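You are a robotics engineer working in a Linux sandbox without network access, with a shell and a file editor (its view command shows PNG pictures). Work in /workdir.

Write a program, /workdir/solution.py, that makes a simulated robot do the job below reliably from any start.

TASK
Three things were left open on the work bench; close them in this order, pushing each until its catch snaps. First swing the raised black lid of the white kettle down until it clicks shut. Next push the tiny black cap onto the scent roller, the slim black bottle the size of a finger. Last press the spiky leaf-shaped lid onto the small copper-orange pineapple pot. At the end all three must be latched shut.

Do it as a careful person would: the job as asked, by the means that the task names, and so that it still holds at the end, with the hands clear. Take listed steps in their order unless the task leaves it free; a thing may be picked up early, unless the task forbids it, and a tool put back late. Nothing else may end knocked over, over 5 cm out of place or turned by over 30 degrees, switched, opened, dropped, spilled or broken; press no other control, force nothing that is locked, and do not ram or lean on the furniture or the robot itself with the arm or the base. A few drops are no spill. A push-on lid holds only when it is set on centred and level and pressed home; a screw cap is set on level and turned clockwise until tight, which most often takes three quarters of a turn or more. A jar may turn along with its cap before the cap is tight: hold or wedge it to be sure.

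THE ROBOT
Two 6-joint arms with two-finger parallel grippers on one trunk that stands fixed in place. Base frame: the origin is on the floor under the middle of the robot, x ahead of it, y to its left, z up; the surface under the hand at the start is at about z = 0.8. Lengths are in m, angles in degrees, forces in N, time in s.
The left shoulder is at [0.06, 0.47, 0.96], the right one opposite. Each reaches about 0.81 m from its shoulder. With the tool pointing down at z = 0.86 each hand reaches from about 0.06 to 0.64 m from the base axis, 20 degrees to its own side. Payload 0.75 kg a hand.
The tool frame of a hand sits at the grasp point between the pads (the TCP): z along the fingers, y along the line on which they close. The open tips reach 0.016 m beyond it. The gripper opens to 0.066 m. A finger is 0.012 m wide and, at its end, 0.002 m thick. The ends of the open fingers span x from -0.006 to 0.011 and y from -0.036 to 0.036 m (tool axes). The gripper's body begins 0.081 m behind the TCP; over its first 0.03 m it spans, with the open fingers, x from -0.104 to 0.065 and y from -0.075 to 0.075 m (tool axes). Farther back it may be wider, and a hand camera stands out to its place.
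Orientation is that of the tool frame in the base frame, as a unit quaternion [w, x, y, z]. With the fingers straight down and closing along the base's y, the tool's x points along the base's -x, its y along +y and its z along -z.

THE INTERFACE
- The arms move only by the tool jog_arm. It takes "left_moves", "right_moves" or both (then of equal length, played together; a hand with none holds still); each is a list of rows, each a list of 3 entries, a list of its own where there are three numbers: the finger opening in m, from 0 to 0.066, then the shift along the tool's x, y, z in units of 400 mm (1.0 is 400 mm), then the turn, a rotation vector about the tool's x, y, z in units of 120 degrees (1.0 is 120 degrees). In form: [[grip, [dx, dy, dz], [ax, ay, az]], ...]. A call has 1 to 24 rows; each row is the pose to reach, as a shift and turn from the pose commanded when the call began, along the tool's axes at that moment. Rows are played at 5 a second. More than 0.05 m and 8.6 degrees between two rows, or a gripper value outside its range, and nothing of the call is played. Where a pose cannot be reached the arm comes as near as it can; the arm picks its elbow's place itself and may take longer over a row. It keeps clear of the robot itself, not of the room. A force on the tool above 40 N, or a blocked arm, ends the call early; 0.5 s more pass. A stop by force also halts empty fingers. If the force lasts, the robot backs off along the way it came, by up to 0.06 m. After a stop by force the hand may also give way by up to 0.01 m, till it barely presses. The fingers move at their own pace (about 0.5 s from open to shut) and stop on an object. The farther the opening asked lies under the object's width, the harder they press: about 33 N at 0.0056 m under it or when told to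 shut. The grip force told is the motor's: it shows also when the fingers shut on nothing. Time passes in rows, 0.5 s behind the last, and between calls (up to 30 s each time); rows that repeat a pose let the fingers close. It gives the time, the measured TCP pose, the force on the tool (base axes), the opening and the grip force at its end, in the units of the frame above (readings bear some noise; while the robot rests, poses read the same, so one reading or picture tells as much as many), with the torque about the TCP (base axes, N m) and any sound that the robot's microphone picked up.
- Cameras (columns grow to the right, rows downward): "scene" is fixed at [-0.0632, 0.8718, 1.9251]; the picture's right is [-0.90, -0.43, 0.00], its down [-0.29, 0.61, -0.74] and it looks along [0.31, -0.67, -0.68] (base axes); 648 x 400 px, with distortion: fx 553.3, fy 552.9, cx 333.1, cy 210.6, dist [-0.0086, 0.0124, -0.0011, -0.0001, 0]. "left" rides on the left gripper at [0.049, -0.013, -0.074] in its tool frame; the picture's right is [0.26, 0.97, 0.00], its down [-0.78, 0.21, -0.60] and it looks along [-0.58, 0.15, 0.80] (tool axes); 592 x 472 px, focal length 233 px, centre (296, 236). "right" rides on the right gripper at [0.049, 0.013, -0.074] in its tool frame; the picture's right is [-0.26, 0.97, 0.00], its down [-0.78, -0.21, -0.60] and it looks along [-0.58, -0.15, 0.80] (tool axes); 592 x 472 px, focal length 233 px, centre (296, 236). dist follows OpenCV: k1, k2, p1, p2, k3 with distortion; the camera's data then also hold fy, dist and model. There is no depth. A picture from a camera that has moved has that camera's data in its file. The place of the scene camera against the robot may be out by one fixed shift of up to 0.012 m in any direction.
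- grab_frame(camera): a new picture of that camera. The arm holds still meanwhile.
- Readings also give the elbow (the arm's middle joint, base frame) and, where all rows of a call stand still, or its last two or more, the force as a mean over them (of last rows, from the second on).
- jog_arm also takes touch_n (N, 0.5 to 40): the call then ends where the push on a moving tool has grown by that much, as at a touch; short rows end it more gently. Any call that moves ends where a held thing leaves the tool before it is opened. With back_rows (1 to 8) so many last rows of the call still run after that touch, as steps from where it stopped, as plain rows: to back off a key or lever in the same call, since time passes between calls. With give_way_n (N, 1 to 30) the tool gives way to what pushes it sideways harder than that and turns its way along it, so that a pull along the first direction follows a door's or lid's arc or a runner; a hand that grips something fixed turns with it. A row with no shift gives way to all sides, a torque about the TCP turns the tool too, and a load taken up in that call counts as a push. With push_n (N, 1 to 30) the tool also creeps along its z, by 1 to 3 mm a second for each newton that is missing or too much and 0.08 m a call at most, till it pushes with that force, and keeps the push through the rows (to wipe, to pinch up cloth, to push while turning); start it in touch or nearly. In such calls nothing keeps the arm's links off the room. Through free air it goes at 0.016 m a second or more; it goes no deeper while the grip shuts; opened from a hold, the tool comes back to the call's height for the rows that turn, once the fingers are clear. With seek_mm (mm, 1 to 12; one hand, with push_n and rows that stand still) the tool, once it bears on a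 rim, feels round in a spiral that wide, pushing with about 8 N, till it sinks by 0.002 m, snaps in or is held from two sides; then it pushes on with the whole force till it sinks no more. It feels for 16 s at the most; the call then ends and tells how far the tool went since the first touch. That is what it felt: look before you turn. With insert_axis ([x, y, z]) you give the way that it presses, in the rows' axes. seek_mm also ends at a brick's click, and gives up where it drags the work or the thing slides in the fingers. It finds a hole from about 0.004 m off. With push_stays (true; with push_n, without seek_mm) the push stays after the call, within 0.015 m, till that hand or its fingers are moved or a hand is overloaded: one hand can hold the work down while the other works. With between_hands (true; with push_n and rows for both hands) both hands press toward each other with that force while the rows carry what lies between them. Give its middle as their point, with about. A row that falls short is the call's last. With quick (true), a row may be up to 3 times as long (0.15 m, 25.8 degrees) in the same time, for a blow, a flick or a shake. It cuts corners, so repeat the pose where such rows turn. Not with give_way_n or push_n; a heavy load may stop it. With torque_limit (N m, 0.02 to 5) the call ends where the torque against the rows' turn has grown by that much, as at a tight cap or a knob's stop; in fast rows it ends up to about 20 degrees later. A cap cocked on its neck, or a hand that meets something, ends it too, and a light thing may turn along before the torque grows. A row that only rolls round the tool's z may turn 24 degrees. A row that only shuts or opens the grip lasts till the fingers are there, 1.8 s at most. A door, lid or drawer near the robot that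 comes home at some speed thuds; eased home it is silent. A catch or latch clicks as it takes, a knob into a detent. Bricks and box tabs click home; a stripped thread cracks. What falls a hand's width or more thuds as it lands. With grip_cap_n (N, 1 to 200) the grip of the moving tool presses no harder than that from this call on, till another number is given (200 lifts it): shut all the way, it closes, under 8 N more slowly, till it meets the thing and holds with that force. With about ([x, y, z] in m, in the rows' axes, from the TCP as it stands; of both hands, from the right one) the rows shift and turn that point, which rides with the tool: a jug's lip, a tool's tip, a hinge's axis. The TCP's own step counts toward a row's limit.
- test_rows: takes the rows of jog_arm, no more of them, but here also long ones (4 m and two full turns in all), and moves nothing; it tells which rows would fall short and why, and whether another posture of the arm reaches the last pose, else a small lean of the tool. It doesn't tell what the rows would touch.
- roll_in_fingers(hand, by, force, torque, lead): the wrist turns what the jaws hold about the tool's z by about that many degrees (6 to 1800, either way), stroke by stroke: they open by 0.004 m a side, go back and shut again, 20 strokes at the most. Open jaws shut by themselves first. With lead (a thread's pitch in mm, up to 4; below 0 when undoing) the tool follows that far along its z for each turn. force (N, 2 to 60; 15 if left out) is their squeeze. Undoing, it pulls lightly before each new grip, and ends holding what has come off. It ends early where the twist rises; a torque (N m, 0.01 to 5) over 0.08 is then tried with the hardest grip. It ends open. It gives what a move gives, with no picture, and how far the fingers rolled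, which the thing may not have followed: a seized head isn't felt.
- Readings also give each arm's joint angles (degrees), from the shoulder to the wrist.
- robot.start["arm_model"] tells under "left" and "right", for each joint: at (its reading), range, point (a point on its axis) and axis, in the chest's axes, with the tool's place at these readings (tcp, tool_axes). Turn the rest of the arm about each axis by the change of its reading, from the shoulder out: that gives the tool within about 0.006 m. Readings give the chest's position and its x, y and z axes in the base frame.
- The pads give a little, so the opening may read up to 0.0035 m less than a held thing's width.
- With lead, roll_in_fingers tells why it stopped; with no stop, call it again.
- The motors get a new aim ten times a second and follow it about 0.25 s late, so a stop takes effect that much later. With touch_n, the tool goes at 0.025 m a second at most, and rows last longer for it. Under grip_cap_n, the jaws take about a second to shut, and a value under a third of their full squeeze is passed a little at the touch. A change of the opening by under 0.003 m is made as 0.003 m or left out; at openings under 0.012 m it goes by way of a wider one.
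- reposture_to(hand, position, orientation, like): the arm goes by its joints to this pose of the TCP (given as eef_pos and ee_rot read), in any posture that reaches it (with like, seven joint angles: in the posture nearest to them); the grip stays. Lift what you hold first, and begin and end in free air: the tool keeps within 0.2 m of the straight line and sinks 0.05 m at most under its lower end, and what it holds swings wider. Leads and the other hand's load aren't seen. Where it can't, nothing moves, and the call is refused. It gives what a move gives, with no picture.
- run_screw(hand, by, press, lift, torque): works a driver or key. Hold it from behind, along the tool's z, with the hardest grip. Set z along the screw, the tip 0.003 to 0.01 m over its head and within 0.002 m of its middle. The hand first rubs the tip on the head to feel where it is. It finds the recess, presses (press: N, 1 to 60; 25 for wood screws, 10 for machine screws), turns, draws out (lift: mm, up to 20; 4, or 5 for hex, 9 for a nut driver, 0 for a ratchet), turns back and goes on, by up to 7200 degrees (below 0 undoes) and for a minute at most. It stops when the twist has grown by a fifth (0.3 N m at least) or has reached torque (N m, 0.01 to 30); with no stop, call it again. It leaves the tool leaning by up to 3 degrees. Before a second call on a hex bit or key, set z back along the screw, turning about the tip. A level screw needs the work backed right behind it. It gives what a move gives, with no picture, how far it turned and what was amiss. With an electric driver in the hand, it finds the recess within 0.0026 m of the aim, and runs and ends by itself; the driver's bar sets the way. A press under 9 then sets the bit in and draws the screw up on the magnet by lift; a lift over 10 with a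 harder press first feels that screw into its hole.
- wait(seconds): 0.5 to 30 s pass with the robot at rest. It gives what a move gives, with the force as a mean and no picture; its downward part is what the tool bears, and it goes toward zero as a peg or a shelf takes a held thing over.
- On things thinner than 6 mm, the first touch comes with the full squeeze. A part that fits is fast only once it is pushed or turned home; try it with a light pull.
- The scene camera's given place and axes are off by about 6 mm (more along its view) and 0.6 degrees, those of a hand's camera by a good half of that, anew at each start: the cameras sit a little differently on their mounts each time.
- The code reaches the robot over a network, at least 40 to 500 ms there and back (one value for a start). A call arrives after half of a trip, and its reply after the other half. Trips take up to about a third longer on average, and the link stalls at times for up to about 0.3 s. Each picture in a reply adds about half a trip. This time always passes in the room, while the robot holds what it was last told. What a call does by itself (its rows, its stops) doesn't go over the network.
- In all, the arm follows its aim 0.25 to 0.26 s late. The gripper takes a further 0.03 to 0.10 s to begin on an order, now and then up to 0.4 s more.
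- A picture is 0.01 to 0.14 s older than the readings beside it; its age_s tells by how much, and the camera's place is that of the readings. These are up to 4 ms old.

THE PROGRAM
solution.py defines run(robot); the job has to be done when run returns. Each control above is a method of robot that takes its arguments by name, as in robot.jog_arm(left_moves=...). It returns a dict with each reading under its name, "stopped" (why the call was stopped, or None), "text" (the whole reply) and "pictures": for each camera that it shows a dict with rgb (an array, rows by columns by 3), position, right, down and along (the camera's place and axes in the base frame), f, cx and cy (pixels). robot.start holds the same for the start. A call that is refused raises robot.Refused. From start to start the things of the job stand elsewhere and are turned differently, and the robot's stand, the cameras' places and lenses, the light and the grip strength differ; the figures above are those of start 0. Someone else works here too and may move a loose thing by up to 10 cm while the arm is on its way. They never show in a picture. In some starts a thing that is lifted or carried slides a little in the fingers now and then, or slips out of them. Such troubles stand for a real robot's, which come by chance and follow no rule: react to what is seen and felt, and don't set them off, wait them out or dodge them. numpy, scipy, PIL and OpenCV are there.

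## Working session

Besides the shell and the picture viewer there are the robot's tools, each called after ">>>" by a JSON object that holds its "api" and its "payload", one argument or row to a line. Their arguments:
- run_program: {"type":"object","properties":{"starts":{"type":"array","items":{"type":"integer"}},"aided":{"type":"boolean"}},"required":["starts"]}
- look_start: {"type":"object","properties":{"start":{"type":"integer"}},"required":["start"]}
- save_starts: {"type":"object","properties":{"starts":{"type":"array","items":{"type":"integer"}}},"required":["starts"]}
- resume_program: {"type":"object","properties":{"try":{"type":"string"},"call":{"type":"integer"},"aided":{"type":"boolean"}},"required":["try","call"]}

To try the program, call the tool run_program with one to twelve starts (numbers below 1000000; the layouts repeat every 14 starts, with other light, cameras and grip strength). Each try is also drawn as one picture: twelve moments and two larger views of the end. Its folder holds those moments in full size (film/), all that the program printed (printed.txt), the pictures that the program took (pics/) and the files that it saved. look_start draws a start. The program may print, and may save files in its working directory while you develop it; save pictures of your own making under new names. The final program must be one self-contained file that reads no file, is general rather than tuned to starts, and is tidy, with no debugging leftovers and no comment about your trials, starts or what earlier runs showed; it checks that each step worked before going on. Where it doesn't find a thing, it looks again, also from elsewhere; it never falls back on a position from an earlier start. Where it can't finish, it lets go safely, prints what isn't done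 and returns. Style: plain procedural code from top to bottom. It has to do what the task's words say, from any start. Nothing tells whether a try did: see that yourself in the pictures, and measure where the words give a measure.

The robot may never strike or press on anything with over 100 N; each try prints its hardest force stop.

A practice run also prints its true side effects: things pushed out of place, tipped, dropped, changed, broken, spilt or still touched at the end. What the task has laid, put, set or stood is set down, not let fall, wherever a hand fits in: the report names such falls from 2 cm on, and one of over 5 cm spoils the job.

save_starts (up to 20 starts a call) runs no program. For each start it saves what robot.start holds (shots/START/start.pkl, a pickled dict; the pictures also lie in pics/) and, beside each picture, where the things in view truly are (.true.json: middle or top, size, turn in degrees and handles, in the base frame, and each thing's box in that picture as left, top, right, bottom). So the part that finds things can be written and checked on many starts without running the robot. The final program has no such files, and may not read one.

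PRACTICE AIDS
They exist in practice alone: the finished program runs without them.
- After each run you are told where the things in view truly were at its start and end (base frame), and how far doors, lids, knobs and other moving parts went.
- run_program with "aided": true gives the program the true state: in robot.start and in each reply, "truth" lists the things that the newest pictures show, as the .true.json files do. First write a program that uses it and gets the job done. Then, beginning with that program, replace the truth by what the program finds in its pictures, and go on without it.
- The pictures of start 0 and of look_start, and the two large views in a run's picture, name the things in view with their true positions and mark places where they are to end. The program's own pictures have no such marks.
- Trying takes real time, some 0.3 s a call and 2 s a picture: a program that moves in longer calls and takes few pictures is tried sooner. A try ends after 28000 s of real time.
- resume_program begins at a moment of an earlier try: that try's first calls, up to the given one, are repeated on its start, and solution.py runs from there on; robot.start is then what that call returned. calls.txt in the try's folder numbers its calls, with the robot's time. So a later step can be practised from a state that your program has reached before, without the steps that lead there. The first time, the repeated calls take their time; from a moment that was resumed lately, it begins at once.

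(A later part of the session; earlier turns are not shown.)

View /workdir/v/sc0.png

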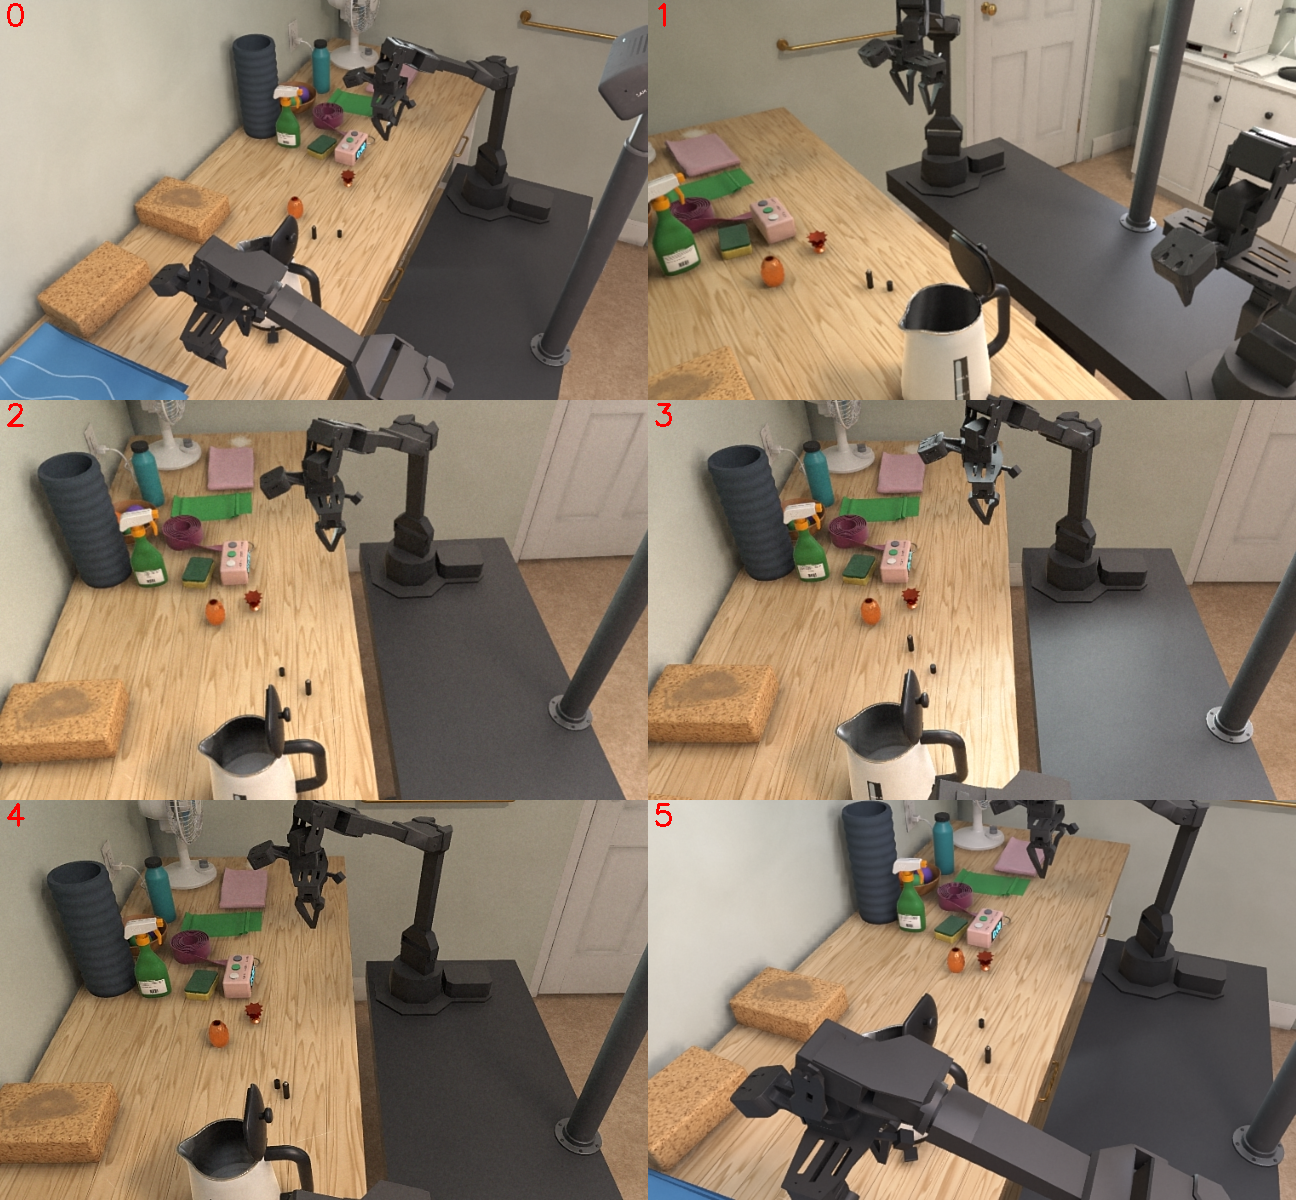

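View /workdir/v/sc1.png

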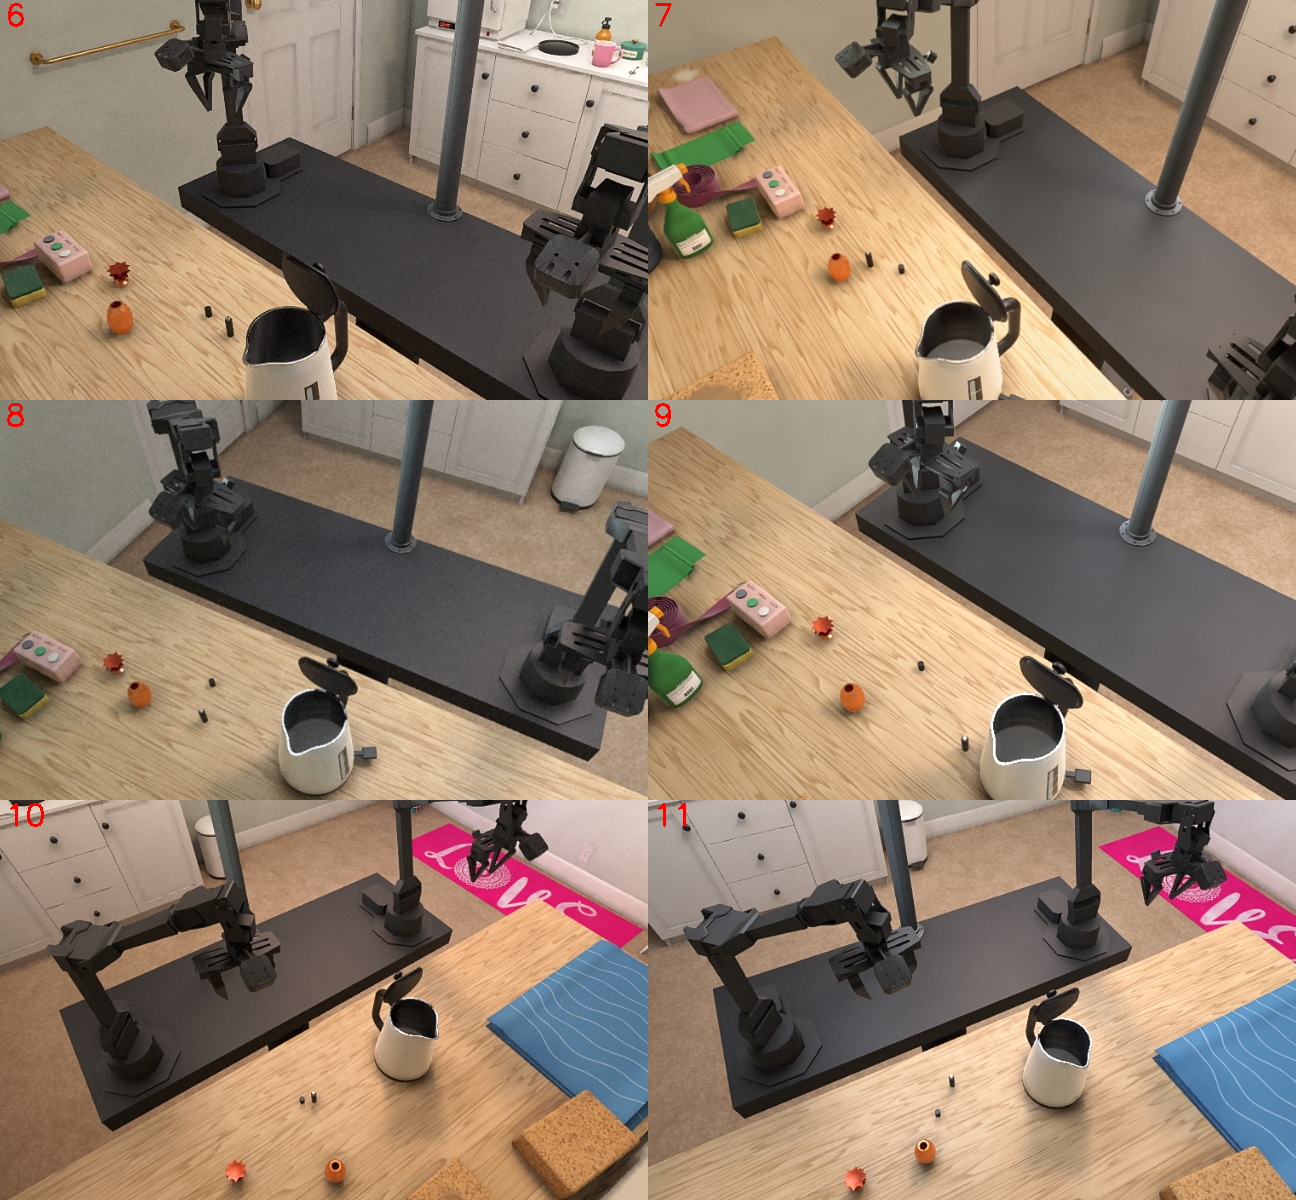

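View /workdir/v/sc2.png

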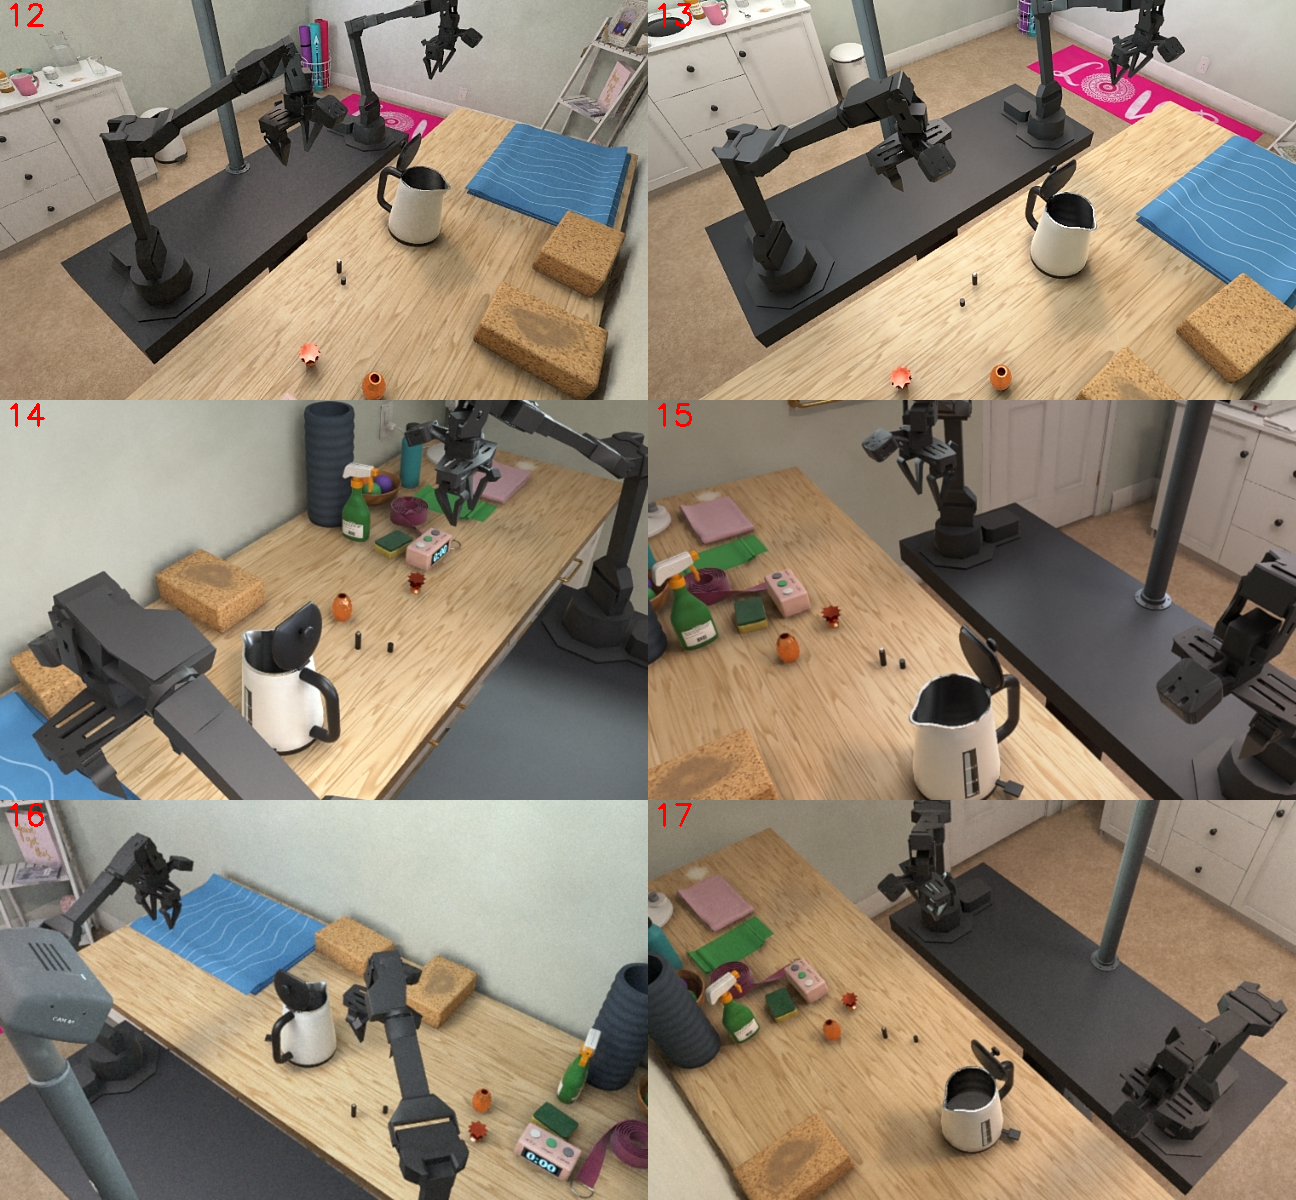

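```bash
cd /workdir; mkdir -p dev; cat > dev/lib0.py <<'E'
import numpy as np, cv2, pickle, time
from scipy.spatial.transform import Rotation as Rot
S = {'log': []}
DOWN = np.diag([-1.0, 1.0, -1.0])
def quat(q): return Rot.from_quat([q[1], q[2], q[3], q[0]]).as_matrix()
def rot(ax, deg): return Rot.from_euler(ax, deg, degrees=True).as_matrix()
def pose(r, h): return np.array(r[h + '_eef_pos']), quat(r[h + '_ee_rot'])
def init(robot):
    S['robot'] = robot; S['r'] = robot.start
    S['cmd'] = {h: pose(robot.start, h) for h in ('left', 'right')}
    S['grip'] = {h: 0.066 for h in ('left', 'right')}
def note(tag, r):
    S['log'].append((tag, {h: (S['cmd'][h][0].copy(), S['cmd'][h][1].copy()) for h in S['cmd']}, r))
def save():
    pickle.dump(S['log'], open('log.pkl', 'wb'))
def show(tag, h):
    r = S['r']; p, R = pose(r, h); pc, Rc = S['cmd'][h]
    print(tag, 't', r['t'], 'p', p, 'err', np.round((p - pc) * 1000, 1), np.round(Rot.from_matrix(R @ Rc.T).as_rotvec(degrees=True), 2), 'F', r[h + '_ft_force'], 'w', r[h + '_gripper_width'], r[h + '_gripper_force'], r['stopped'], r.get('sound'))
def move(h, p=None, R=None, grip=None, step=0.03, ang=7.0, hold=0, tag='move', **kw):
    p0, R0 = S['cmd'][h]
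    p = p0 if p is None else np.array(p, float); R = R0 if R is None else R
    if grip is not None: S['grip'][h] = grip
    rv = Rot.from_matrix(R0.T @ R).as_rotvec()
    n = int(max(1, np.ceil(np.linalg.norm(p - p0) / step), np.ceil(np.degrees(np.linalg.norm(rv)) / ang)))
    path = [(p0 + (p - p0) * k / n, R0 @ Rot.from_rotvec(rv * k / n).as_matrix()) for k in range(1, n + 1)]
    path += [path[-1]] * hold
    while path:
        part, path = path[:24], path[24:]
        p0, R0 = S['cmd'][h]
        rows = [[float(S['grip'][h]), (R0.T @ (a - p0) / 0.4).tolist(), (Rot.from_matrix(R0.T @ b).as_rotvec(degrees=True) / 120).tolist()] for a, b in part]
        r = S['robot'].jog_arm(**{h + '_moves': rows}, **kw)
        S['r'] = r; S['cmd'][h] = part[-1]
        note(tag, r)
        if r['stopped']:
            show(tag, h); print(r['text'])
            S['cmd'][h] = pose(r, h); return r
    show(tag, h)
    return r
def grab(c, tag='grab'):
    r = S['robot'].grab_frame(camera=c); note(tag, r); return r
E
cat > dev/e1.py <<'E'
def run(robot):
    init(robot)
    T = {t['name']: t for t in robot.start['truth']} if isinstance(robot.start['truth'], list) else robot.start['truth']
    print(robot.start['truth'])
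    try:
        h = 'right'
        r = move(h, [0.38, -0.2, 1.05], DOWN); print(r['text']); print(r.keys(), r['pictures'].keys())
        r = grab('right'); print(r['text']); print(r.keys())
        for name, zs in (('roller cap', (0.92, 0.87, 0.845)), ('scent roller', (0.92, 0.88)), ('pineapple pot', (0.94, 0.90)), ('pineapple lid', (0.94, 0.88))):
            c = np.array(T[name]['centre'])
            yaw = np.degrees(np.arctan2(c[1] + 0.47, c[0] - 0.06))
            R = rot('z', yaw) @ DOWN
            move(h, [c[0], c[1], 0.96], R)
            for z in zs:
                move(h, [c[0], c[1], z], R); grab('right', name)
            move(h, [c[0], c[1], 0.96], R)
    finally:
        save()
E
cat dev/lib0.py dev/e1.py > solution.py
```

```text
(no output)
```

>>> {"api": "run_program", "payload": {
  "starts": [0],
  "aided": true
}}

```text
start 0: the program ran to its end; ended at 26 s after 28 calls; force stops 0; side effects: none; picture: runs/002_start0/film.png
truly, at the start (base frame, m): kettle lid middle [0.397, 0.129, 1.056], turned to 81.9 degrees (shut 0.0, open 82.0); scent roller middle [0.463, -0.134, 0.824], turned -42.0 degrees; pineapple pot middle [0.556, -0.197, 0.833], turned 177.0 degrees; roller cap middle [0.4, -0.17, 0.81], turned 0.0 degrees; pineapple lid middle [0.47, -0.39, 0.823], turned 0.0 degrees; kettle switch middle [0.395, 0.227, 0.822], turned to -0.0 degrees (shut 0.0, open 14.0)
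truly, at the end (base frame, m): kettle lid middle [0.397, 0.129, 1.056], turned to 81.9 degrees (shut 0.0, open 82.0); scent roller middle [0.463, -0.134, 0.824], turned -42.0 degrees; pineapple pot middle [0.556, -0.197, 0.833], turned 177.0 degrees; pineapple lid middle [0.47, -0.39, 0.823], turned 0.0 degrees; add key middle [0.531, -0.505, 0.859], slid to -0.0 (shut 0.0, open 0.002); start key middle [0.531, -0.545, 0.859], slid to -0.0 (shut 0.0, open 0.002); hold timer middle [0.525, -0.545, 0.829], turned -90.0 degrees; clear key middle [0.531, -0.585, 0.859], slid to -0.0 (shut 0.0, open 0.002); sponge middle [0.625, -0.525, 0.816]; roller cap middle [0.4, -0.17, 0.81], turned 0.0 degrees; mat spray trigger middle [0.71, -0.519, 0.98], turned to -0.0 degrees (shut 0.0, open 20.0); strap ring middle [0.497, -0.645, 0.802], turned 0.0 degrees; mat spray middle [0.74, -0.515, 0.912], turned 8.0 degrees; middle bench drawer middle [0.45, -0.15, 0.668], slid to 0.0 (shut 0.0, open 0.36); stretch strap middle [0.681, -0.699, 0.819], its own corners [[0.518, -0.665, 0.802], [0.711, -0.72, 0.801], [0.711, -0.72, 0.841], [0.518, -0.625, 0.802]], 21% lying open; kettle switch middle [0.395, 0.227, 0.822], turned to -0.0 degrees (shut 0.0, open 14.0)
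truly, parts that move: kettle lid turns from 0 (shut) to 82 (open) degrees: 81.9 at the start, 81.9 to 81.9 on the way, 81.9 at the end; kettle switch turns from 0 (shut) to 14 (open) degrees: -0 at the start, -0 to -0 on the way, -0 at the end; add key slides from 0 (shut) to 2 (open) mm: -0 at the start, -0 to -0 on the way, -0 at the end; middle bench drawer slides from 0 (shut) to 360 (open) mm: 0 at the start, 0 to 0 on the way, 0 at the end; start key slides from 0 (shut) to 2 (open) mm: -0 at the start, -0 to -0 on the way, -0 at the end; clear key slides from 0 (shut) to 2 (open) mm: -0 at the start, -0 to -0 on the way, -0 at the end; mat spray trigger turns from 0 (shut) to 20 (open) degrees: -0 at the start, -0 to -0 on the way, -0 at the end
rce', 'left_torque', 'left_gripper_width', 'left_gripper_force', 'left_joint angles', 'left_elbow', 'right_eef_pos', 'right_ee_rot', 'right_ft_force', 'right_torque', 'right_gripper_width', 'right_gripper_force', 'right_joint angles', 'right_elbow', "right joints allow a turn about the tool's z of", 'chest position', 'chest axes', 'truth', 'pictures']) dict_keys([])
taken
dict_keys(['stopped', 'text', 'taken', 'truth', 'pictures'])
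move t 4.1 p [ 0.4015 -0.1715  0.9648] err [ 1.5 -1.5  4.8] [ 0.17  0.19 -0.57] F [-2.9, -3.5, 2.7] w 0.066 0.1 None None
move t 5.2 p [ 0.402  -0.169   0.9277] err [2.  1.  7.7] [ 0.48 -0.31 -0.2 ] F [3.8, 2.8, 5.6] w 0.066 0.1 None None
move t 6.5 p [ 0.4025 -0.1677  0.8769] err [2.5 2.3 6.9] [ 0.44 -0.2  -0.2 ] F [3.6, 2.8, 6.3] w 0.066 0.1 None None
move t 7.7 p [ 0.402  -0.168   0.8522] err [2.  2.  7.2] [ 0.48 -0.31 -0.2 ] F [3.2, 3.4, 5.5] w 0.066 0.1 None None
move t 9.5 p [ 0.3985 -0.1719  0.9444] err [ -1.5  -1.9 -15.6] [-1.27  1.73 -0.2 ] F [-2.2, -2.3, -8.9] w 0.066 0.0 None None
move t 10.7 p [ 0.4601 -0.134   0.9607] err [-2.9  0.   0.7] [0.07 0.15 0.42] F [-20.4, -14.6, -6.4] w 0.066 0.2 None None
move t 11.8 p [ 0.463  -0.1316  0.9262] err [0.  2.4 6.2] [ 0.52 -0.42  0.31] F [4.7, 4.4, 7.2] w 0.066 0.1 None None
move t 13.2 p [ 0.4635 -0.1325  0.8865] err [0.5 1.5 6.5] [ 0.37 -0.35  0.17] F [4.9, 3.5, 5.6] w 0.066 0.1 None None
move t 14.7 p [ 0.4614 -0.1348  0.9388] err [ -1.6  -0.8 -21.2] [-1.35  1.71  0.06] F [-3.6, -2.9, -8.7] w 0.066 0.0 None None
move t 16.2 p [ 0.5553 -0.1954  0.9587] err [-0.7  1.6 -1.3] [0.19 0.17 0.36] F [-27.5, -15.3, -8.1] w 0.066 0.1 None None
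move t 17.1 p [ 0.5561 -0.1955  0.9207] err [  0.1   1.5 -19.3] [-0.82  1.8   0.24] F [32.7, 17.9, 3.8] w 0.066 0.1 None None
move t 18.6 p [ 0.5535 -0.1968  0.8806] err [ -2.5   0.2 -19.4] [-0.82  1.8   0.24] F [29.5, 16.9, 0.9] w 0.066 0.0 None None
move t 20.0 p [ 0.5554 -0.1967  0.9588] err [-0.6  0.3 -1.2] [0.19 0.17 0.24] F [-28.2, -15.3, -7.0] w 0.066 0.1 None None
move t 22.2 p [ 0.471  -0.3861  0.9503] err [ 1.   3.9 -9.7] [0.22 1.29 0.1 ] F [17.6, 4.6, 1.1] w 0.066 0.0 None None
move t 23.1 p [ 0.4709 -0.3882  0.9386] err [ 0.9  1.8 -1.4] [0.45 0.16 0.1 ] F [10.1, 3.2, 4.4] w 0.066 0.0 None None
move t 24.5 p [ 0.4713 -0.3884  0.8851] err [1.3 1.6 5.1] [ 0.52 -0.64 -0.02] F [3.7, -0.4, 5.1] w 0.066 0.0 None None
move t 26.1 p [ 0.4665 -0.3891  0.9433] err [ -3.5   0.9 -16.7] [0.17 1.86 0.1 ] F [-2.2, -1.3, -8.8] w 0.066 0.1 None None
```

```bash
cd /workdir; ls runs/002_start0 runs/002_start0/pics; cut -c1-600 runs/002_start0/printed.txt | head -32; head -5 runs/002_start0/calls.txt | cut -c1-300
cat > dev/sheet.py <<'E'
import sys,pickle,cv2,numpy as np,glob
def sheet(ims,out,cols=3,scale=1.0,labels=None):
    L=[]
    for i,im in enumerate(ims):
        im=cv2.resize(im,None,fx=scale,fy=scale,interpolation=cv2.INTER_AREA if scale<1 else cv2.INTER_CUBIC)
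        cv2.putText(im,str(labels[i] if labels else i),(4,16),0,0.55,(0,0,255),2); L.append(im)
    H=max(i.shape[0] for i in L); W=max(i.shape[1] for i in L)
    L=[cv2.copyMakeBorder(i,0,H-i.shape[0],0,W-i.shape[1],0) for i in L]
    while len(L)%cols: L.append(L[0]*0)
    cv2.imwrite(out,np.vstack([np.hstack(L[i:i+cols]) for i in range(0,len(L),cols)]))
if __name__=='__main__':
    fs=sorted(sum([glob.glob(a) for a in sys.argv[4:]],[]))
    sheet([cv2.imread(f) for f in fs],sys.argv[1],int(sys.argv[2]),float(sys.argv[3]),[f.split('/')[-1][:-4] for f in fs])
E
python3 dev/sheet.py v/a.png 3 0.9 'runs/002_start0/pics/*right.png'
```

```text
runs/002_start0:
calls.txt
film
film.png
log.pkl
pics
printed.txt
solution.py

runs/002_start0/pics:
000_left.json
000_left.png
000_right.json
000_right.png
000_scene.json
000_scene.png
002_right.json
002_right.png
006_right.json
006_right.png
008_right.json
008_right.png
010_right.json
010_right.png
015_right.json
015_right.png
017_right.json
017_right.png
022_right.json
022_right.png
024_right.json
024_right.png
029_right.json
029_right.png
031_right.json
031_right.png
[{'name': 'kettle lid', 'centre': [0.397, 0.129, 1.056], 'handles': [[0.376, 0.13, 1.076]], 'moves': 'turns', 'axis': [0.0, -1.0, 0.0], 'pivot': [0.388, 0.13, 0.999], 'now': 81.9, 'shut_open': [0.0, 82.0]}, {'name': 'scent roller', 'centre': [0.463, -0.134, 0.824], 'size': [0.014, 0.014, 0.048], 'yaw': -42.0, 'tilt': 0, 'foot_top_z': [0.8, 0.848]}, {'name': 'pineapple pot', 'centre': [0.556, -0.197, 0.833], 'size': [0.045, 0.043, 0.066], 'yaw': 177.0, 'tilt': 0, 'foot_top_z': [0.8, 0.866]}, {'name': 'roller cap', 'centre': [0.4, -0.17, 0.81], 'size': [0.014, 0.014, 0.021], 'yaw': 0.0, 'tilt': 
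move t 1.9 p [ 0.3793 -0.1994  1.0566] err [-0.7  0.6  6.6] [ 0.57 -0.34  0.23] F [3.9, 3.8, 6.9] w 0.066 0.0 None None
t: 1.9
left_eef_pos: [0.2999, 0.4693, 1.1788]
left_ee_rot: [-0.002, 0.0, 1.0, -0.001]
left_ft_force: [0.2, -0.5, -0.6]
left_torque: [0.04, -0.08, 0.04]
left_gripper_width: 0.066
left_gripper_force: 0.1
left_joint angles: [0.0, -18.0, 0.0, 85.5, 0.1, 112.8, 0.1]
left_elbow: [0.024, 0.4702, 1.2642]
right_eef_pos: [0.3793, -0.1994, 1.0566]
right_ee_rot: [0.003, -0.002, 1.0, 0.005]
right_ft_force: [3.9, 3.8, 6.9]
right_torque: [-0.21, 0.26, -0.01]
right_gripper_width: 0.066
right_gripper_force: 0.0
right_joint angles: [40.1, 11.3, 0.0, 76.1, 0.3, 92.1, 39.9]
right_elbow: [0.1492, -0.3951, 1.243]
right joints allow a turn about the tool's z of: [130.0, -210.0]
chest position: [0.0001, 0.0001, 0.96]
chest axes: [[1.0, 0.0, 0.0], [0.0, 1.0, 0.0], [0.0, 0.0, 1.0]]
dict_keys(['stopped', 'text', 't', 'left_eef_pos', 'left_ee_rot', 'left_ft_force', 'left_torque', 'left_gripper_width', 'left_gripper_force', 'left_joint angles', 'left_elbow', 'right_eef_pos', 'right_ee_rot', 'right_ft_force', 'right_torque', 'right_gripper_width', 'right_gripper_force', 'right_joint angles', 'right_elbow', "right joints allow a turn about the tool's z of", 'chest position', 'chest axes', 'truth', 'pictures']) dict_keys([])
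taken
dict_keys(['stopped', 'text', 'taken', 'truth', 'pictures'])
move t 4.1 p [ 0.4015 -0.1715  0.9648] err [ 1.5 -1.5  4.8] [ 0.17  0.19 -0.57] F [-2.9, -3.5, 2.7] w 0.066 0.1 None None
move t 5.2 p [ 0.402  -0.169   0.9277] err [2.  1.  7.7] [ 0.48 -0.31 -0.2 ] F [3.8, 2.8, 5.6] w 0.066 0.1 None None
move t 6.5 p [ 0.4025 -0.1677  0.8769] err [2.5 2.3 6.9] [ 0.44 -0.2  -0.2 ] F [3.6, 2.8, 6.3] w 0.066 0.1 None None
move t 7.7 p [ 0.402  -0.168   0.8522] err [2.  2.  7.2] [ 0.48 -0.31 -0.2 ] F [3.2, 3.4, 5.5] w 0.066 0.1 None None
move t 9.5 p [ 0.3985 -0.1719  0.9444] err [ -1.5  -1.9 -15.6] [-1.27  1.73 -0.2 ] F [-2.2, -2.3, -8.9] w 0.066 0.0 None None
move t 10.7 p [ 0.4601 -0.134   0.9607] err [-2.9  0.   0.7] [0.07 0.15 0.42] F [-20.4, -14.6, -6.4] w 0.066 0.2 None None
move t 11.8 p [ 0.463  -0.1316  0.9262] err [0.  2.4 6.2] [ 0.52 -0.42  0.31] F [4.7, 4.4, 7.2] w 0.066 0.1 None None
1 1.9 s jog_arm
2 2.0 s grab_frame
3 4.1 s jog_arm
4 5.2 s jog_arm
5 5.4 s grab_frame
```

View /workdir/v/a.png

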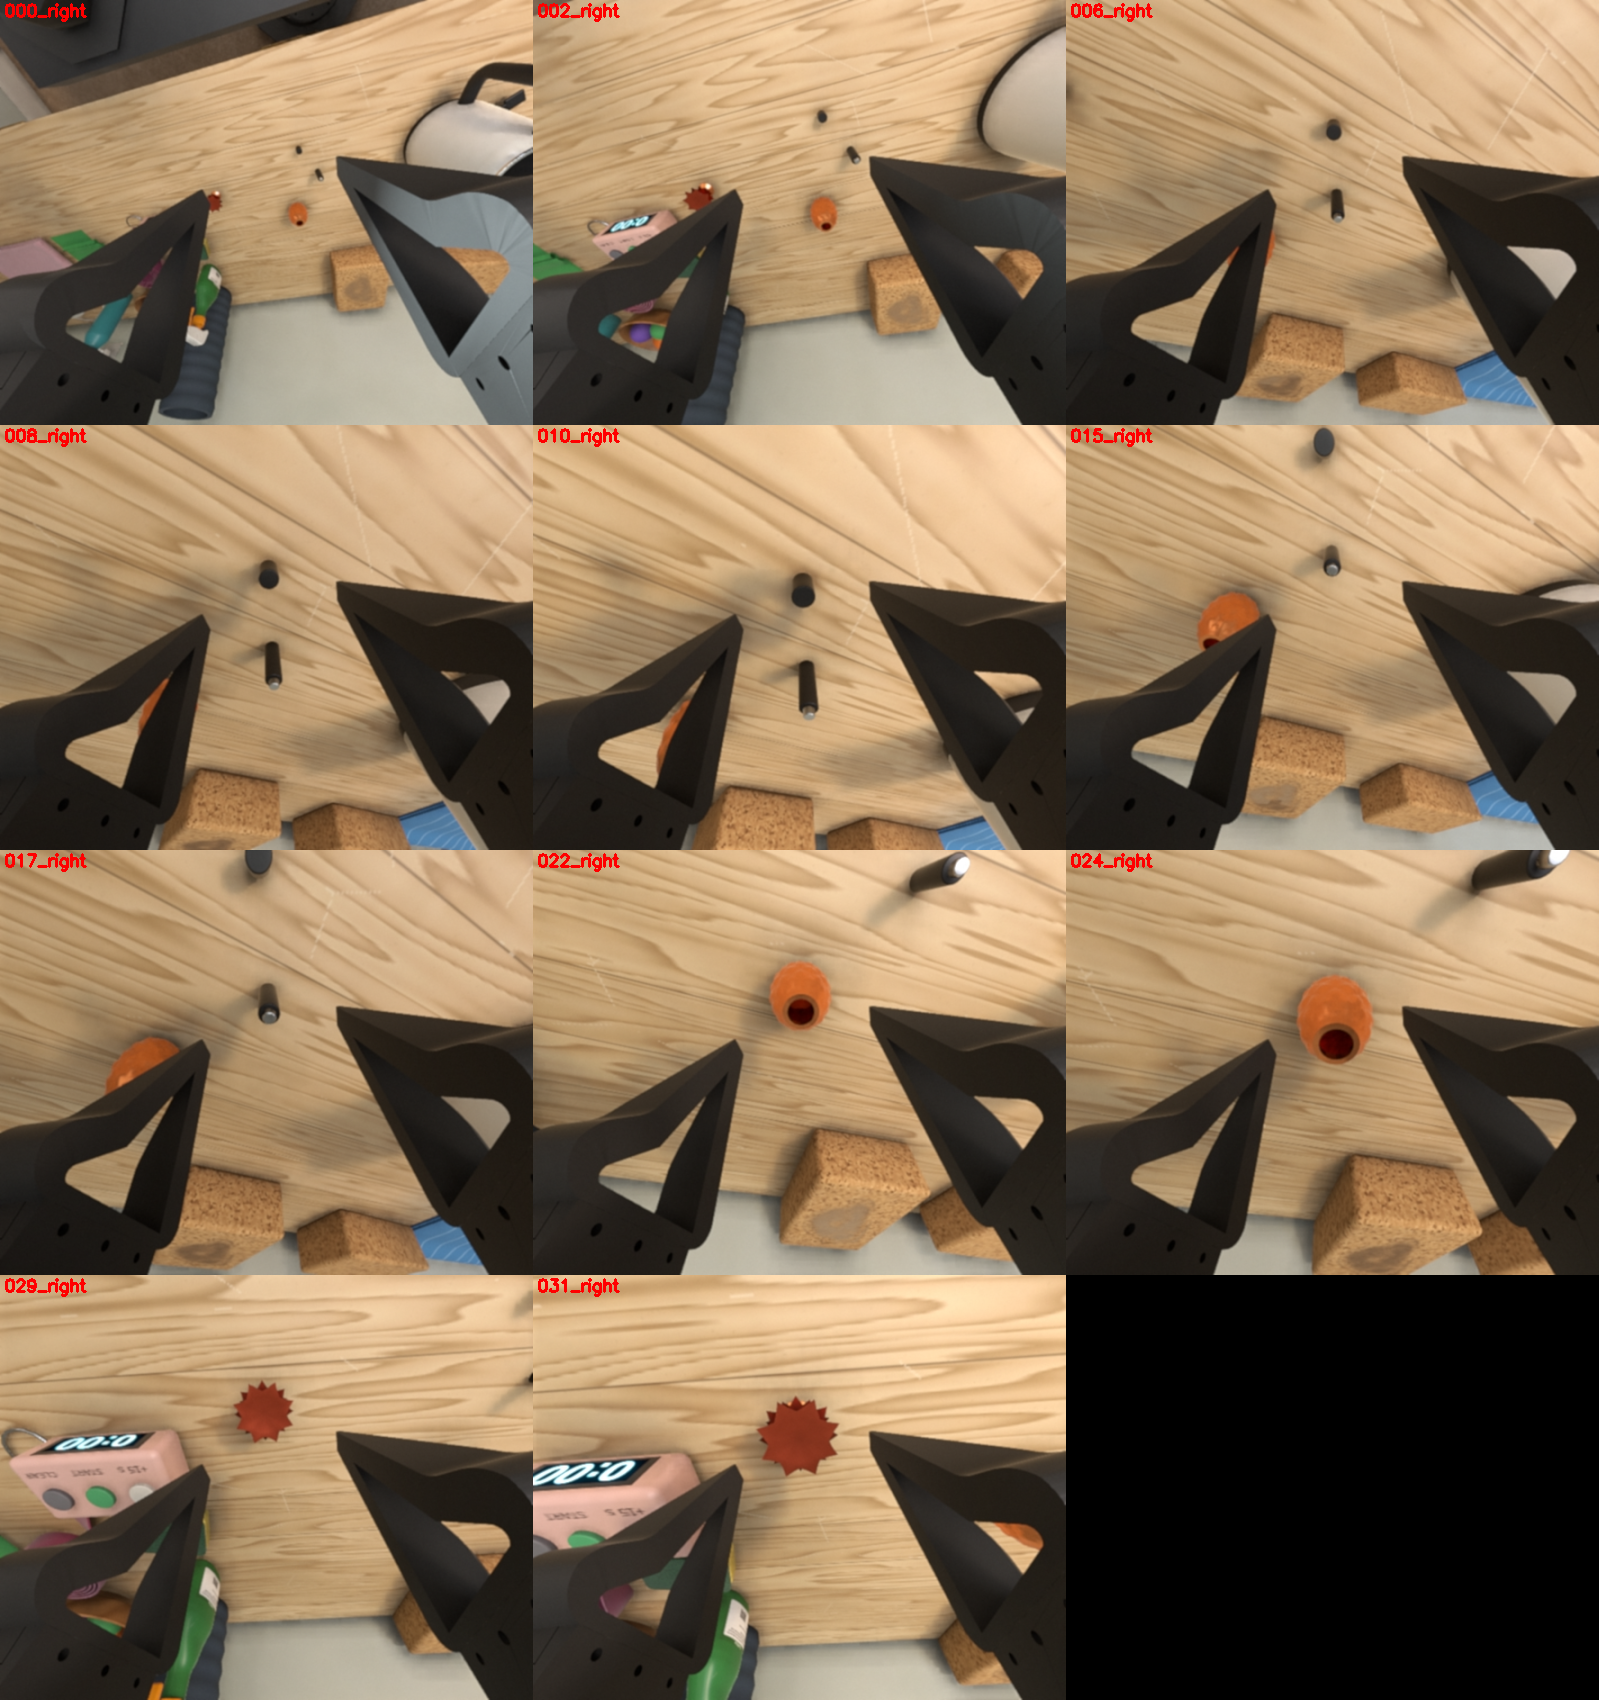

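```bash
cd /workdir; cat > dev/kin.py <<'E'
import numpy as np
from scipy.spatial.transform import Rotation as Rot
JI=[0,1,3,4,5,6]
def make_arm(start,h):
    m=start['arm_model'][h]; c=np.array([0,0,0.96])
    ax=np.array(m['axis'])[JI]; ax/=np.linalg.norm(ax,axis=1)[:,None]
    U,_,Vt=np.linalg.svd(np.array(m['tool_axes']).T)
    return dict(at=np.array(m['at'])[JI],pt=np.array(m['point'])[JI]+c,ax=ax,tcp=np.array(m['tcp'])+c,R=U@Vt,rng=np.array(m['range'])[JI])
def fk(A,q,jac=False):
    R=np.eye(3); t=np.zeros(3); axs=[]; pts=[]
    for i in range(6):
        axs.append(R@A['ax'][i]); pts.append(R@A['pt'][i]+t)
        Ri=Rot.from_rotvec(A['ax'][i]*np.radians(q[i]-A['at'][i])).as_matrix()
        t=t+R@(A['pt'][i]-Ri@A['pt'][i]); R=R@Ri
    p=R@A['tcp']+t; Rt=R@A['R']
    if not jac: return p,Rt
    axs=np.array(axs); pts=np.array(pts)
    return p,Rt,np.vstack([np.cross(axs,p-pts).T,axs.T])
def ik(A,p,R,q):
    q=np.array(q,float)
    for _ in range(60):
        a,b,J=fk(A,q,True)
        e=np.r_[p-a,Rot.from_matrix(R@b.T).as_rotvec()]
        if np.abs(e).max()<1e-7: break
        d=np.linalg.solve(J.T@J+1e-6*np.eye(6),J.T@e); d*=min(1,0.3/np.abs(d).max())
        q+=np.degrees(d)
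    return q
E
cat > dev/a1.py <<'E'
import sys,pickle; sys.path.insert(0,'dev')
from kin import *
np.set_printoptions(precision=2,suppress=True,linewidth=200)
st=pickle.load(open(f'shots/{sys.argv[2]}/start.pkl','rb')); h='right'
A=make_arm(st,h)
for tag,cmd,r in pickle.load(open(sys.argv[1]+'/log.pkl','rb')):
    if 't' not in r: continue
    q=np.array(r[h+'_joint angles'])[JI]
    qc=ik(A,*cmd[h],q); p,R,J=fk(A,q,True)
    tau=J.T@np.r_[r[h+'_ft_force'],r[h+'_torque']]
    print(q,'err',q-qc,'fk',(p-r[h+'_eef_pos'])*1000,'tau',tau)
E
python3 dev/a1.py runs/002_start0 0
```

```text
[40.1 11.3 76.1  0.3 92.1 39.9] err [-0.05 -0.34 -0.74  0.27  0.54 -0.2 ] fk [ 0.33 -0.16 -0.23] tau [ 0.15 -2.03 -2.76  0.09 -0.76  0.01]
[41.  20.1 80.8  0.3 79.1  0. ] err [-0.43 -0.16 -0.68  0.3   0.79  0.04] fk [ 0.28 -0.09 -0.03] tau [-0.4  -0.87  0.73 -0.18  1.27  0.07]
[41.2 22.  85.1  0.3 72.5  0. ] err [-0.23 -0.31 -1.08  0.3   0.95  0.04] fk [ 0.36 -0.02  0.18] tau [-0.22 -2.43 -2.69  0.04 -0.67  0.03]
[41.3 25.7 89.5  0.3 64.4 -0.1] err [-0.13 -0.29 -1.    0.3   0.84 -0.06] fk [ 0.03 -0.19  0.11] tau [-0.16 -2.96 -2.91  0.05 -0.62  0.03]
[41.3 27.8 91.3  0.3 60.5 -0.1] err [-0.13 -0.45 -0.75  0.3   0.74 -0.06] fk [ 0.19 -0.23 -0.26] tau [ 0.13 -2.71 -2.75  0.22 -0.63  0.07]
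[41.3 21.9 82.   0.2 78.2  0. ] err [-0.13  1.64  0.52  0.2  -0.11  0.04] fk [0.02 0.14 0.04] tau [-0.15  3.79  3.11  0.06  0.29  0.02]
[40.  35.6 56.1  0.1 88.4 -0.2] err [ 0.18 -0.5   0.76  0.1  -0.21 -0.16] fk [ 0.1   0.2  -0.12] tau [ 1.06  3.07  6.87  0.53  4.73 -0.04]
[40.  36.7 60.9  0.1 82.  -0.2] err [ 0.18 -0.27 -0.57  0.1   0.4  -0.16] fk [-0.33 -0.13 -0.71] tau [ 0.19 -3.71 -3.4   0.19 -1.   -0.01]
[39.9 38.4 65.5  0.1 75.6 -0.2] err [ 0.08 -0.47 -0.38  0.1   0.3  -0.16] fk [-0.09  0.18 -0.23] tau [-0.29 -3.1  -2.99  0.03 -0.92  0.05]
[39.8 38.  56.1  0.1 88.2 -0.2] err [-0.02  1.9   0.76  0.1  -0.41 -0.16] fk [ 0.17 -0.23 -0.14] tau [ 0.05  4.36  3.26  0.08  0.56 -0.01]
[ 28.9  52.2  25.9   0.2 102.   -0.2] err [ 0.07  0.44 -0.62  0.2   0.23 -0.16] fk [ 0.64 -0.1   0.16] tau [ 0.03  4.36  6.44  0.07  6.01 -0.07]
[28.9 52.7 32.3  0.2 96.9 -0.2] err [ 0.07  2.73 -1.53  0.2   0.65 -0.16] fk [0.03 0.11 0.17] tau [-0.09 -3.32 -7.29  0.03 -7.13 -0.01]
[28.9 51.5 42.3  0.2 88.2 -0.3] err [ 0.07  2.14 -0.33  0.2   0.14 -0.26] fk [ 0.23  0.1  -0.02] tau [ 0.3  -2.85 -7.37  0.19 -6.43 -0.02]
[ 28.8  51.5  27.2   0.2 101.3  -0.2] err [-0.03 -0.26  0.68  0.2  -0.47 -0.16] fk [ 0.4  -0.01  0.32] tau [ 0.16  3.78  6.37  0.06  6.2  -0.04]
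[11.3 15.1 91.2  0.5 74.9  0.1] err [ 0.25  1.57 -0.33  0.5  -0.08  0.14] fk [ 0.06 -0.09 -0.08] tau [ 0.4  -0.29 -5.12  0.21 -3.27  0.02]
[11.1 15.  93.6  0.5 71.5 -0.2] err [ 0.05  0.37 -0.33  0.5   0.01 -0.16] fk [0.21 0.49 0.33] tau [ 0.44 -1.72 -4.01  0.25 -1.75  0.04]
[11.  18.6 99.4  0.5 61.5 -0.2] err [-0.05 -0.55 -0.16  0.5   0.16 -0.16] fk [-0.4  -0.21 -0.35] tau [-0.46 -2.13 -2.29 -0.25 -0.44 -0.01]
[11.  15.  92.7  0.5 74.1 -0.2] err [-0.05  1.47  1.17  0.5  -0.88 -0.16] fk [ 0.37 -0.15  0.2 ] tau [-0.3   3.41  2.88 -0.26  0.14 -0.05]
```

```bash
cd /workdir; cat > dev/e2.py <<'E'
def run(robot):
    init(robot)
    T = {t['name']: t for t in robot.start['truth']}
    try:
        h = 'right'
        for name, z, ds in (('roller cap', 0.845, (-0.02, 0.0)), ('scent roller', 0.845, (-0.02,0.02)), ('pineapple pot', 0.87, (-0.04,-0.015)), ('pineapple lid', 0.835, (-0.04, -0.015))):
            c = np.array(T[name]['centre'])
            yaw = np.degrees(np.arctan2(c[1] + 0.47, c[0] - 0.06))
            R = rot('z', yaw) @ rot('y', -50) @ DOWN
            u = rot('z', yaw)[:, 0]; c[2] = 0; up = np.array([0, 0, 1.])
            move(h, c + u * ds[0] + up * 0.95, R)
            for d in ds:
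                move(h, c + u * d + up * z, R); r = grab('right', name)
            grab('scene')
            move(h, c + u * d + up * 0.95, R)
    finally:
        save()
E
cat dev/lib0.py dev/e2.py > solution.py
```

```text
(no output)
```

>>> {"api": "run_program", "payload": {
  "starts": [13],
  "aided": true
}}

```text
start 13: the program ran to its end; ended at 39 s after 28 calls; force stops 0; side effects: none; picture: runs/003_start13/film.png
truly, at the start (base frame, m): kettle lid middle [0.397, 0.129, 1.056], turned to 81.9 degrees (shut 0.0, open 82.0); scent roller middle [0.372, -0.107, 0.824], turned 99.0 degrees; pineapple pot middle [0.604, -0.221, 0.833], turned 109.0 degrees; roller cap middle [0.4, -0.17, 0.81], turned 0.0 degrees; kettle switch middle [0.395, 0.227, 0.822], turned to -0.0 degrees (shut 0.0, open 14.0); pineapple lid middle [0.47, -0.39, 0.823], turned 0.0 degrees
truly, at the end (base frame, m): kettle lid middle [0.397, 0.129, 1.056], turned to 81.9 degrees (shut 0.0, open 82.0); scent roller middle [0.372, -0.107, 0.824], turned 99.0 degrees; pineapple pot middle [0.604, -0.221, 0.833], turned 109.0 degrees; pineapple lid middle [0.47, -0.39, 0.823], turned 0.0 degrees; add key middle [0.531, -0.505, 0.859], slid to -0.0 (shut 0.0, open 0.002); start key middle [0.531, -0.545, 0.859], slid to -0.0 (shut 0.0, open 0.002); hold timer middle [0.525, -0.545, 0.829], turned -90.0 degrees; clear key middle [0.531, -0.585, 0.859], slid to -0.0 (shut 0.0, open 0.002); sponge middle [0.625, -0.525, 0.816]; roller cap middle [0.4, -0.17, 0.81], turned 0.0 degrees; mat spray middle [0.74, -0.515, 0.912], turned 8.0 degrees; kettle switch middle [0.395, 0.227, 0.822], turned to -0.0 degrees (shut 0.0, open 14.0); stretch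 strap middle [0.681, -0.699, 0.819], its own corners [[0.518, -0.665, 0.802], [0.711, -0.72, 0.801], [0.711, -0.72, 0.841], [0.518, -0.625, 0.802]], 21% lying open
truly, parts that move: kettle lid turns from 0 (shut) to 82 (open) degrees: 81.9 at the start, 81.9 to 81.9 on the way, 81.9 at the end; kettle switch turns from 0 (shut) to 14 (open) degrees: -0 at the start, -0 to -0 on the way, -0 at the end; add key slides from 0 (shut) to 2 (open) mm: -0 at the start, -0 to -0 on the way, -0 at the end; start key slides from 0 (shut) to 2 (open) mm: -0 at the start, -0 to -0 on the way, -0 at the end; clear key slides from 0 (shut) to 2 (open) mm: -0 at the start, -0 to -0 on the way, -0 at the end; mat spray trigger turns from 0 (shut) to 20 (open) degrees: -0 at the start, -0 to -0 on the way, -0 at the end
move t 3.0 p [ 0.3859 -0.1819  0.9569] err [0.9 1.3 6.9] [ 0.2  -0.43  0.07] F [1.1, 1.7, 5.5] w 0.066 0.2 None None
move t 4.8 p [ 0.3869 -0.182   0.8522] err [1.9 1.2 7.2] [ 0.19 -0.7   0.03] F [1.8, 2.1, 6.2] w 0.066 0.1 None None
move t 6.7 p [ 0.3987 -0.1712  0.8491] err [-1.3 -1.2  4.1] [ 0.05 -0.48  0.12] F [-8.1, -7.0, 3.1] w 0.066 0.2 None None
move t 10.0 p [ 0.3964 -0.172   0.9379] err [ -3.6  -2.  -12.1] [-0.86  0.93  0.09] F [0.3, -1.3, -10.3] w 0.066 0.0 None None
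move t 11.6 p [ 0.3583 -0.1261  0.9458] err [-0.7 -3.9 -4.2] [-0.71  0.26 -0.04] F [-3.9, -4.9, -4.6] w 0.066 0.1 None None
move t 13.6 p [ 0.359  -0.1211  0.8532] err [0.  1.1 8.2] [ 0.19 -0.34  0.12] F [0.5, 3.3, 6.0] w 0.066 0.0 None None
move t 15.9 p [ 0.3828 -0.0938  0.8479] err [-2.2 -2.   2.9] [ 0.03 -0.13 -0.02] F [-7.4, -9.0, 3.9] w 0.066 0.0 None None
move t 19.4 p [ 0.3824 -0.0954  0.9363] err [ -2.6  -3.6 -13.7] [-1.33  1.    0.28] F [-1.1, 1.6, -8.4] w 0.066 0.1 None None
move t 22.1 p [ 0.5635 -0.2367  0.9516] err [-4.1  0.9  1.6] [0.45 0.17 0.36] F [-11.6, -5.2, -0.3] w 0.066 0.0 None None
move t 23.7 p [ 0.5683 -0.2346  0.8768] err [0.7 3.  6.8] [ 0.75 -0.08 -0.18] F [1.7, 0.9, 6.0] w 0.066 0.1 None None
move t 25.6 p [ 0.5879 -0.2284  0.8729] err [-2.5 -1.2  2.9] [ 0.15  0.05 -0.07] F [-11.6, -6.9, 2.6] w 0.066 0.0 None None
move t 28.9 p [ 0.587  -0.226   0.9298] err [ -3.4   1.2 -20.2] [-0.66  1.87  0.27] F [-1.4, 0.1, -8.4] w 0.066 0.1 None None
move t 31.8 p [ 0.4313 -0.3952  0.9467] err [ 0.6  2.5 -3.3] [-0.    0.47 -0.  ] F [11.0, 1.3, -4.8] w 0.066 0.1 None None
move t 33.1 p [ 0.4312 -0.396   0.9463] err [  0.5   1.7 111.3] [ 0.17  0.34 -0.05] F [6.4, 1.4, 1.0] w 0.066 0.0 None None
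move t 35.2 p [ 0.4517 -0.3921  0.9485] err [ -3.6   0.8 113.5] [ 0.35 -0.01 -0.11] F [-9.5, -1.4, -2.0] w 0.066 0.1 None None
move t 38.5 p [ 0.4539 -0.3913  1.0507] err [ -1.4   1.6 100.7] [0.52 1.51 0.04] F [1.7, 0.0, -8.6] w 0.066 0.1 None None
```

```bash
cd /workdir; python3 - <<'E'
import pickle,sys,cv2
sys.path.insert(0,'dev')
from sheet import sheet
L=pickle.load(open('runs/003_start13/log.pkl','rb'))
ims=[]
for tag,cmd,r in L:
    if 'right' in r['pictures']: ims.append(r['pictures']['right']['rgb'][90:330,176:416,::-1][::-1,::-1].copy())
    if r.get('t') in (33.1,35.2): print({k:v for k,v in r.items() if not k.startswith('left') and k not in('truth','text','pictures')})
sheet(ims,'v/a.png',3,2)
E
```

```text
{'stopped': None, 't': 33.1, 'right_eef_pos': [0.4312, -0.396, 0.9463], 'right_ee_rot': [0.418, -0.086, 0.903, 0.042], 'right_ft_force': [6.4, 1.4, 1.0], 'right_torque': [-0.04, 0.27, -0.04], 'right_gripper_width': 0.066, 'right_gripper_force': 0.0, 'right_joint angles': [11.4, -12.3, 0.0, 141.7, -7.4, 1.1, 7.8], 'right_elbow': [0.0539, -0.471, 1.266], 'right hand out of reach, approached as far as the arm can': "row 1 (row 1: the arm can't take that pose from this posture; short by 0.026 m and 0.0 degrees)", "right joints allow a turn about the tool's z of": [280.0, -230.0], 'chest position': [0.0, 0.0001, 0.96], 'chest axes': [[1.0, 0.0, 0.0], [0.0, 1.0, 0.0], [0.0, 0.0, 1.0]]}
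{'stopped': None, 't': 35.2, 'right_eef_pos': [0.4517, -0.3921, 0.9485], 'right_ee_rot': [0.421, -0.085, 0.902, 0.043], 'right_ft_force': [-9.5, -1.4, -2.0], 'right_torque': [0.05, -0.33, 0.06], 'right_gripper_width': 0.066, 'right_gripper_force': 0.1, 'right_joint angles': [11.3, -8.7, 0.0, 137.7, -5.9, 1.1, 6.4], 'right_elbow': [0.0731, -0.467, 1.2658], "right joints allow a turn about the tool's z of": [270.0, -230.0], 'chest position': [0.0, 0.0001, 0.96], 'chest axes': [[1.0, 0.0, 0.0], [0.0, 1.0, 0.0], [0.0, 0.0, 1.0]]}
```

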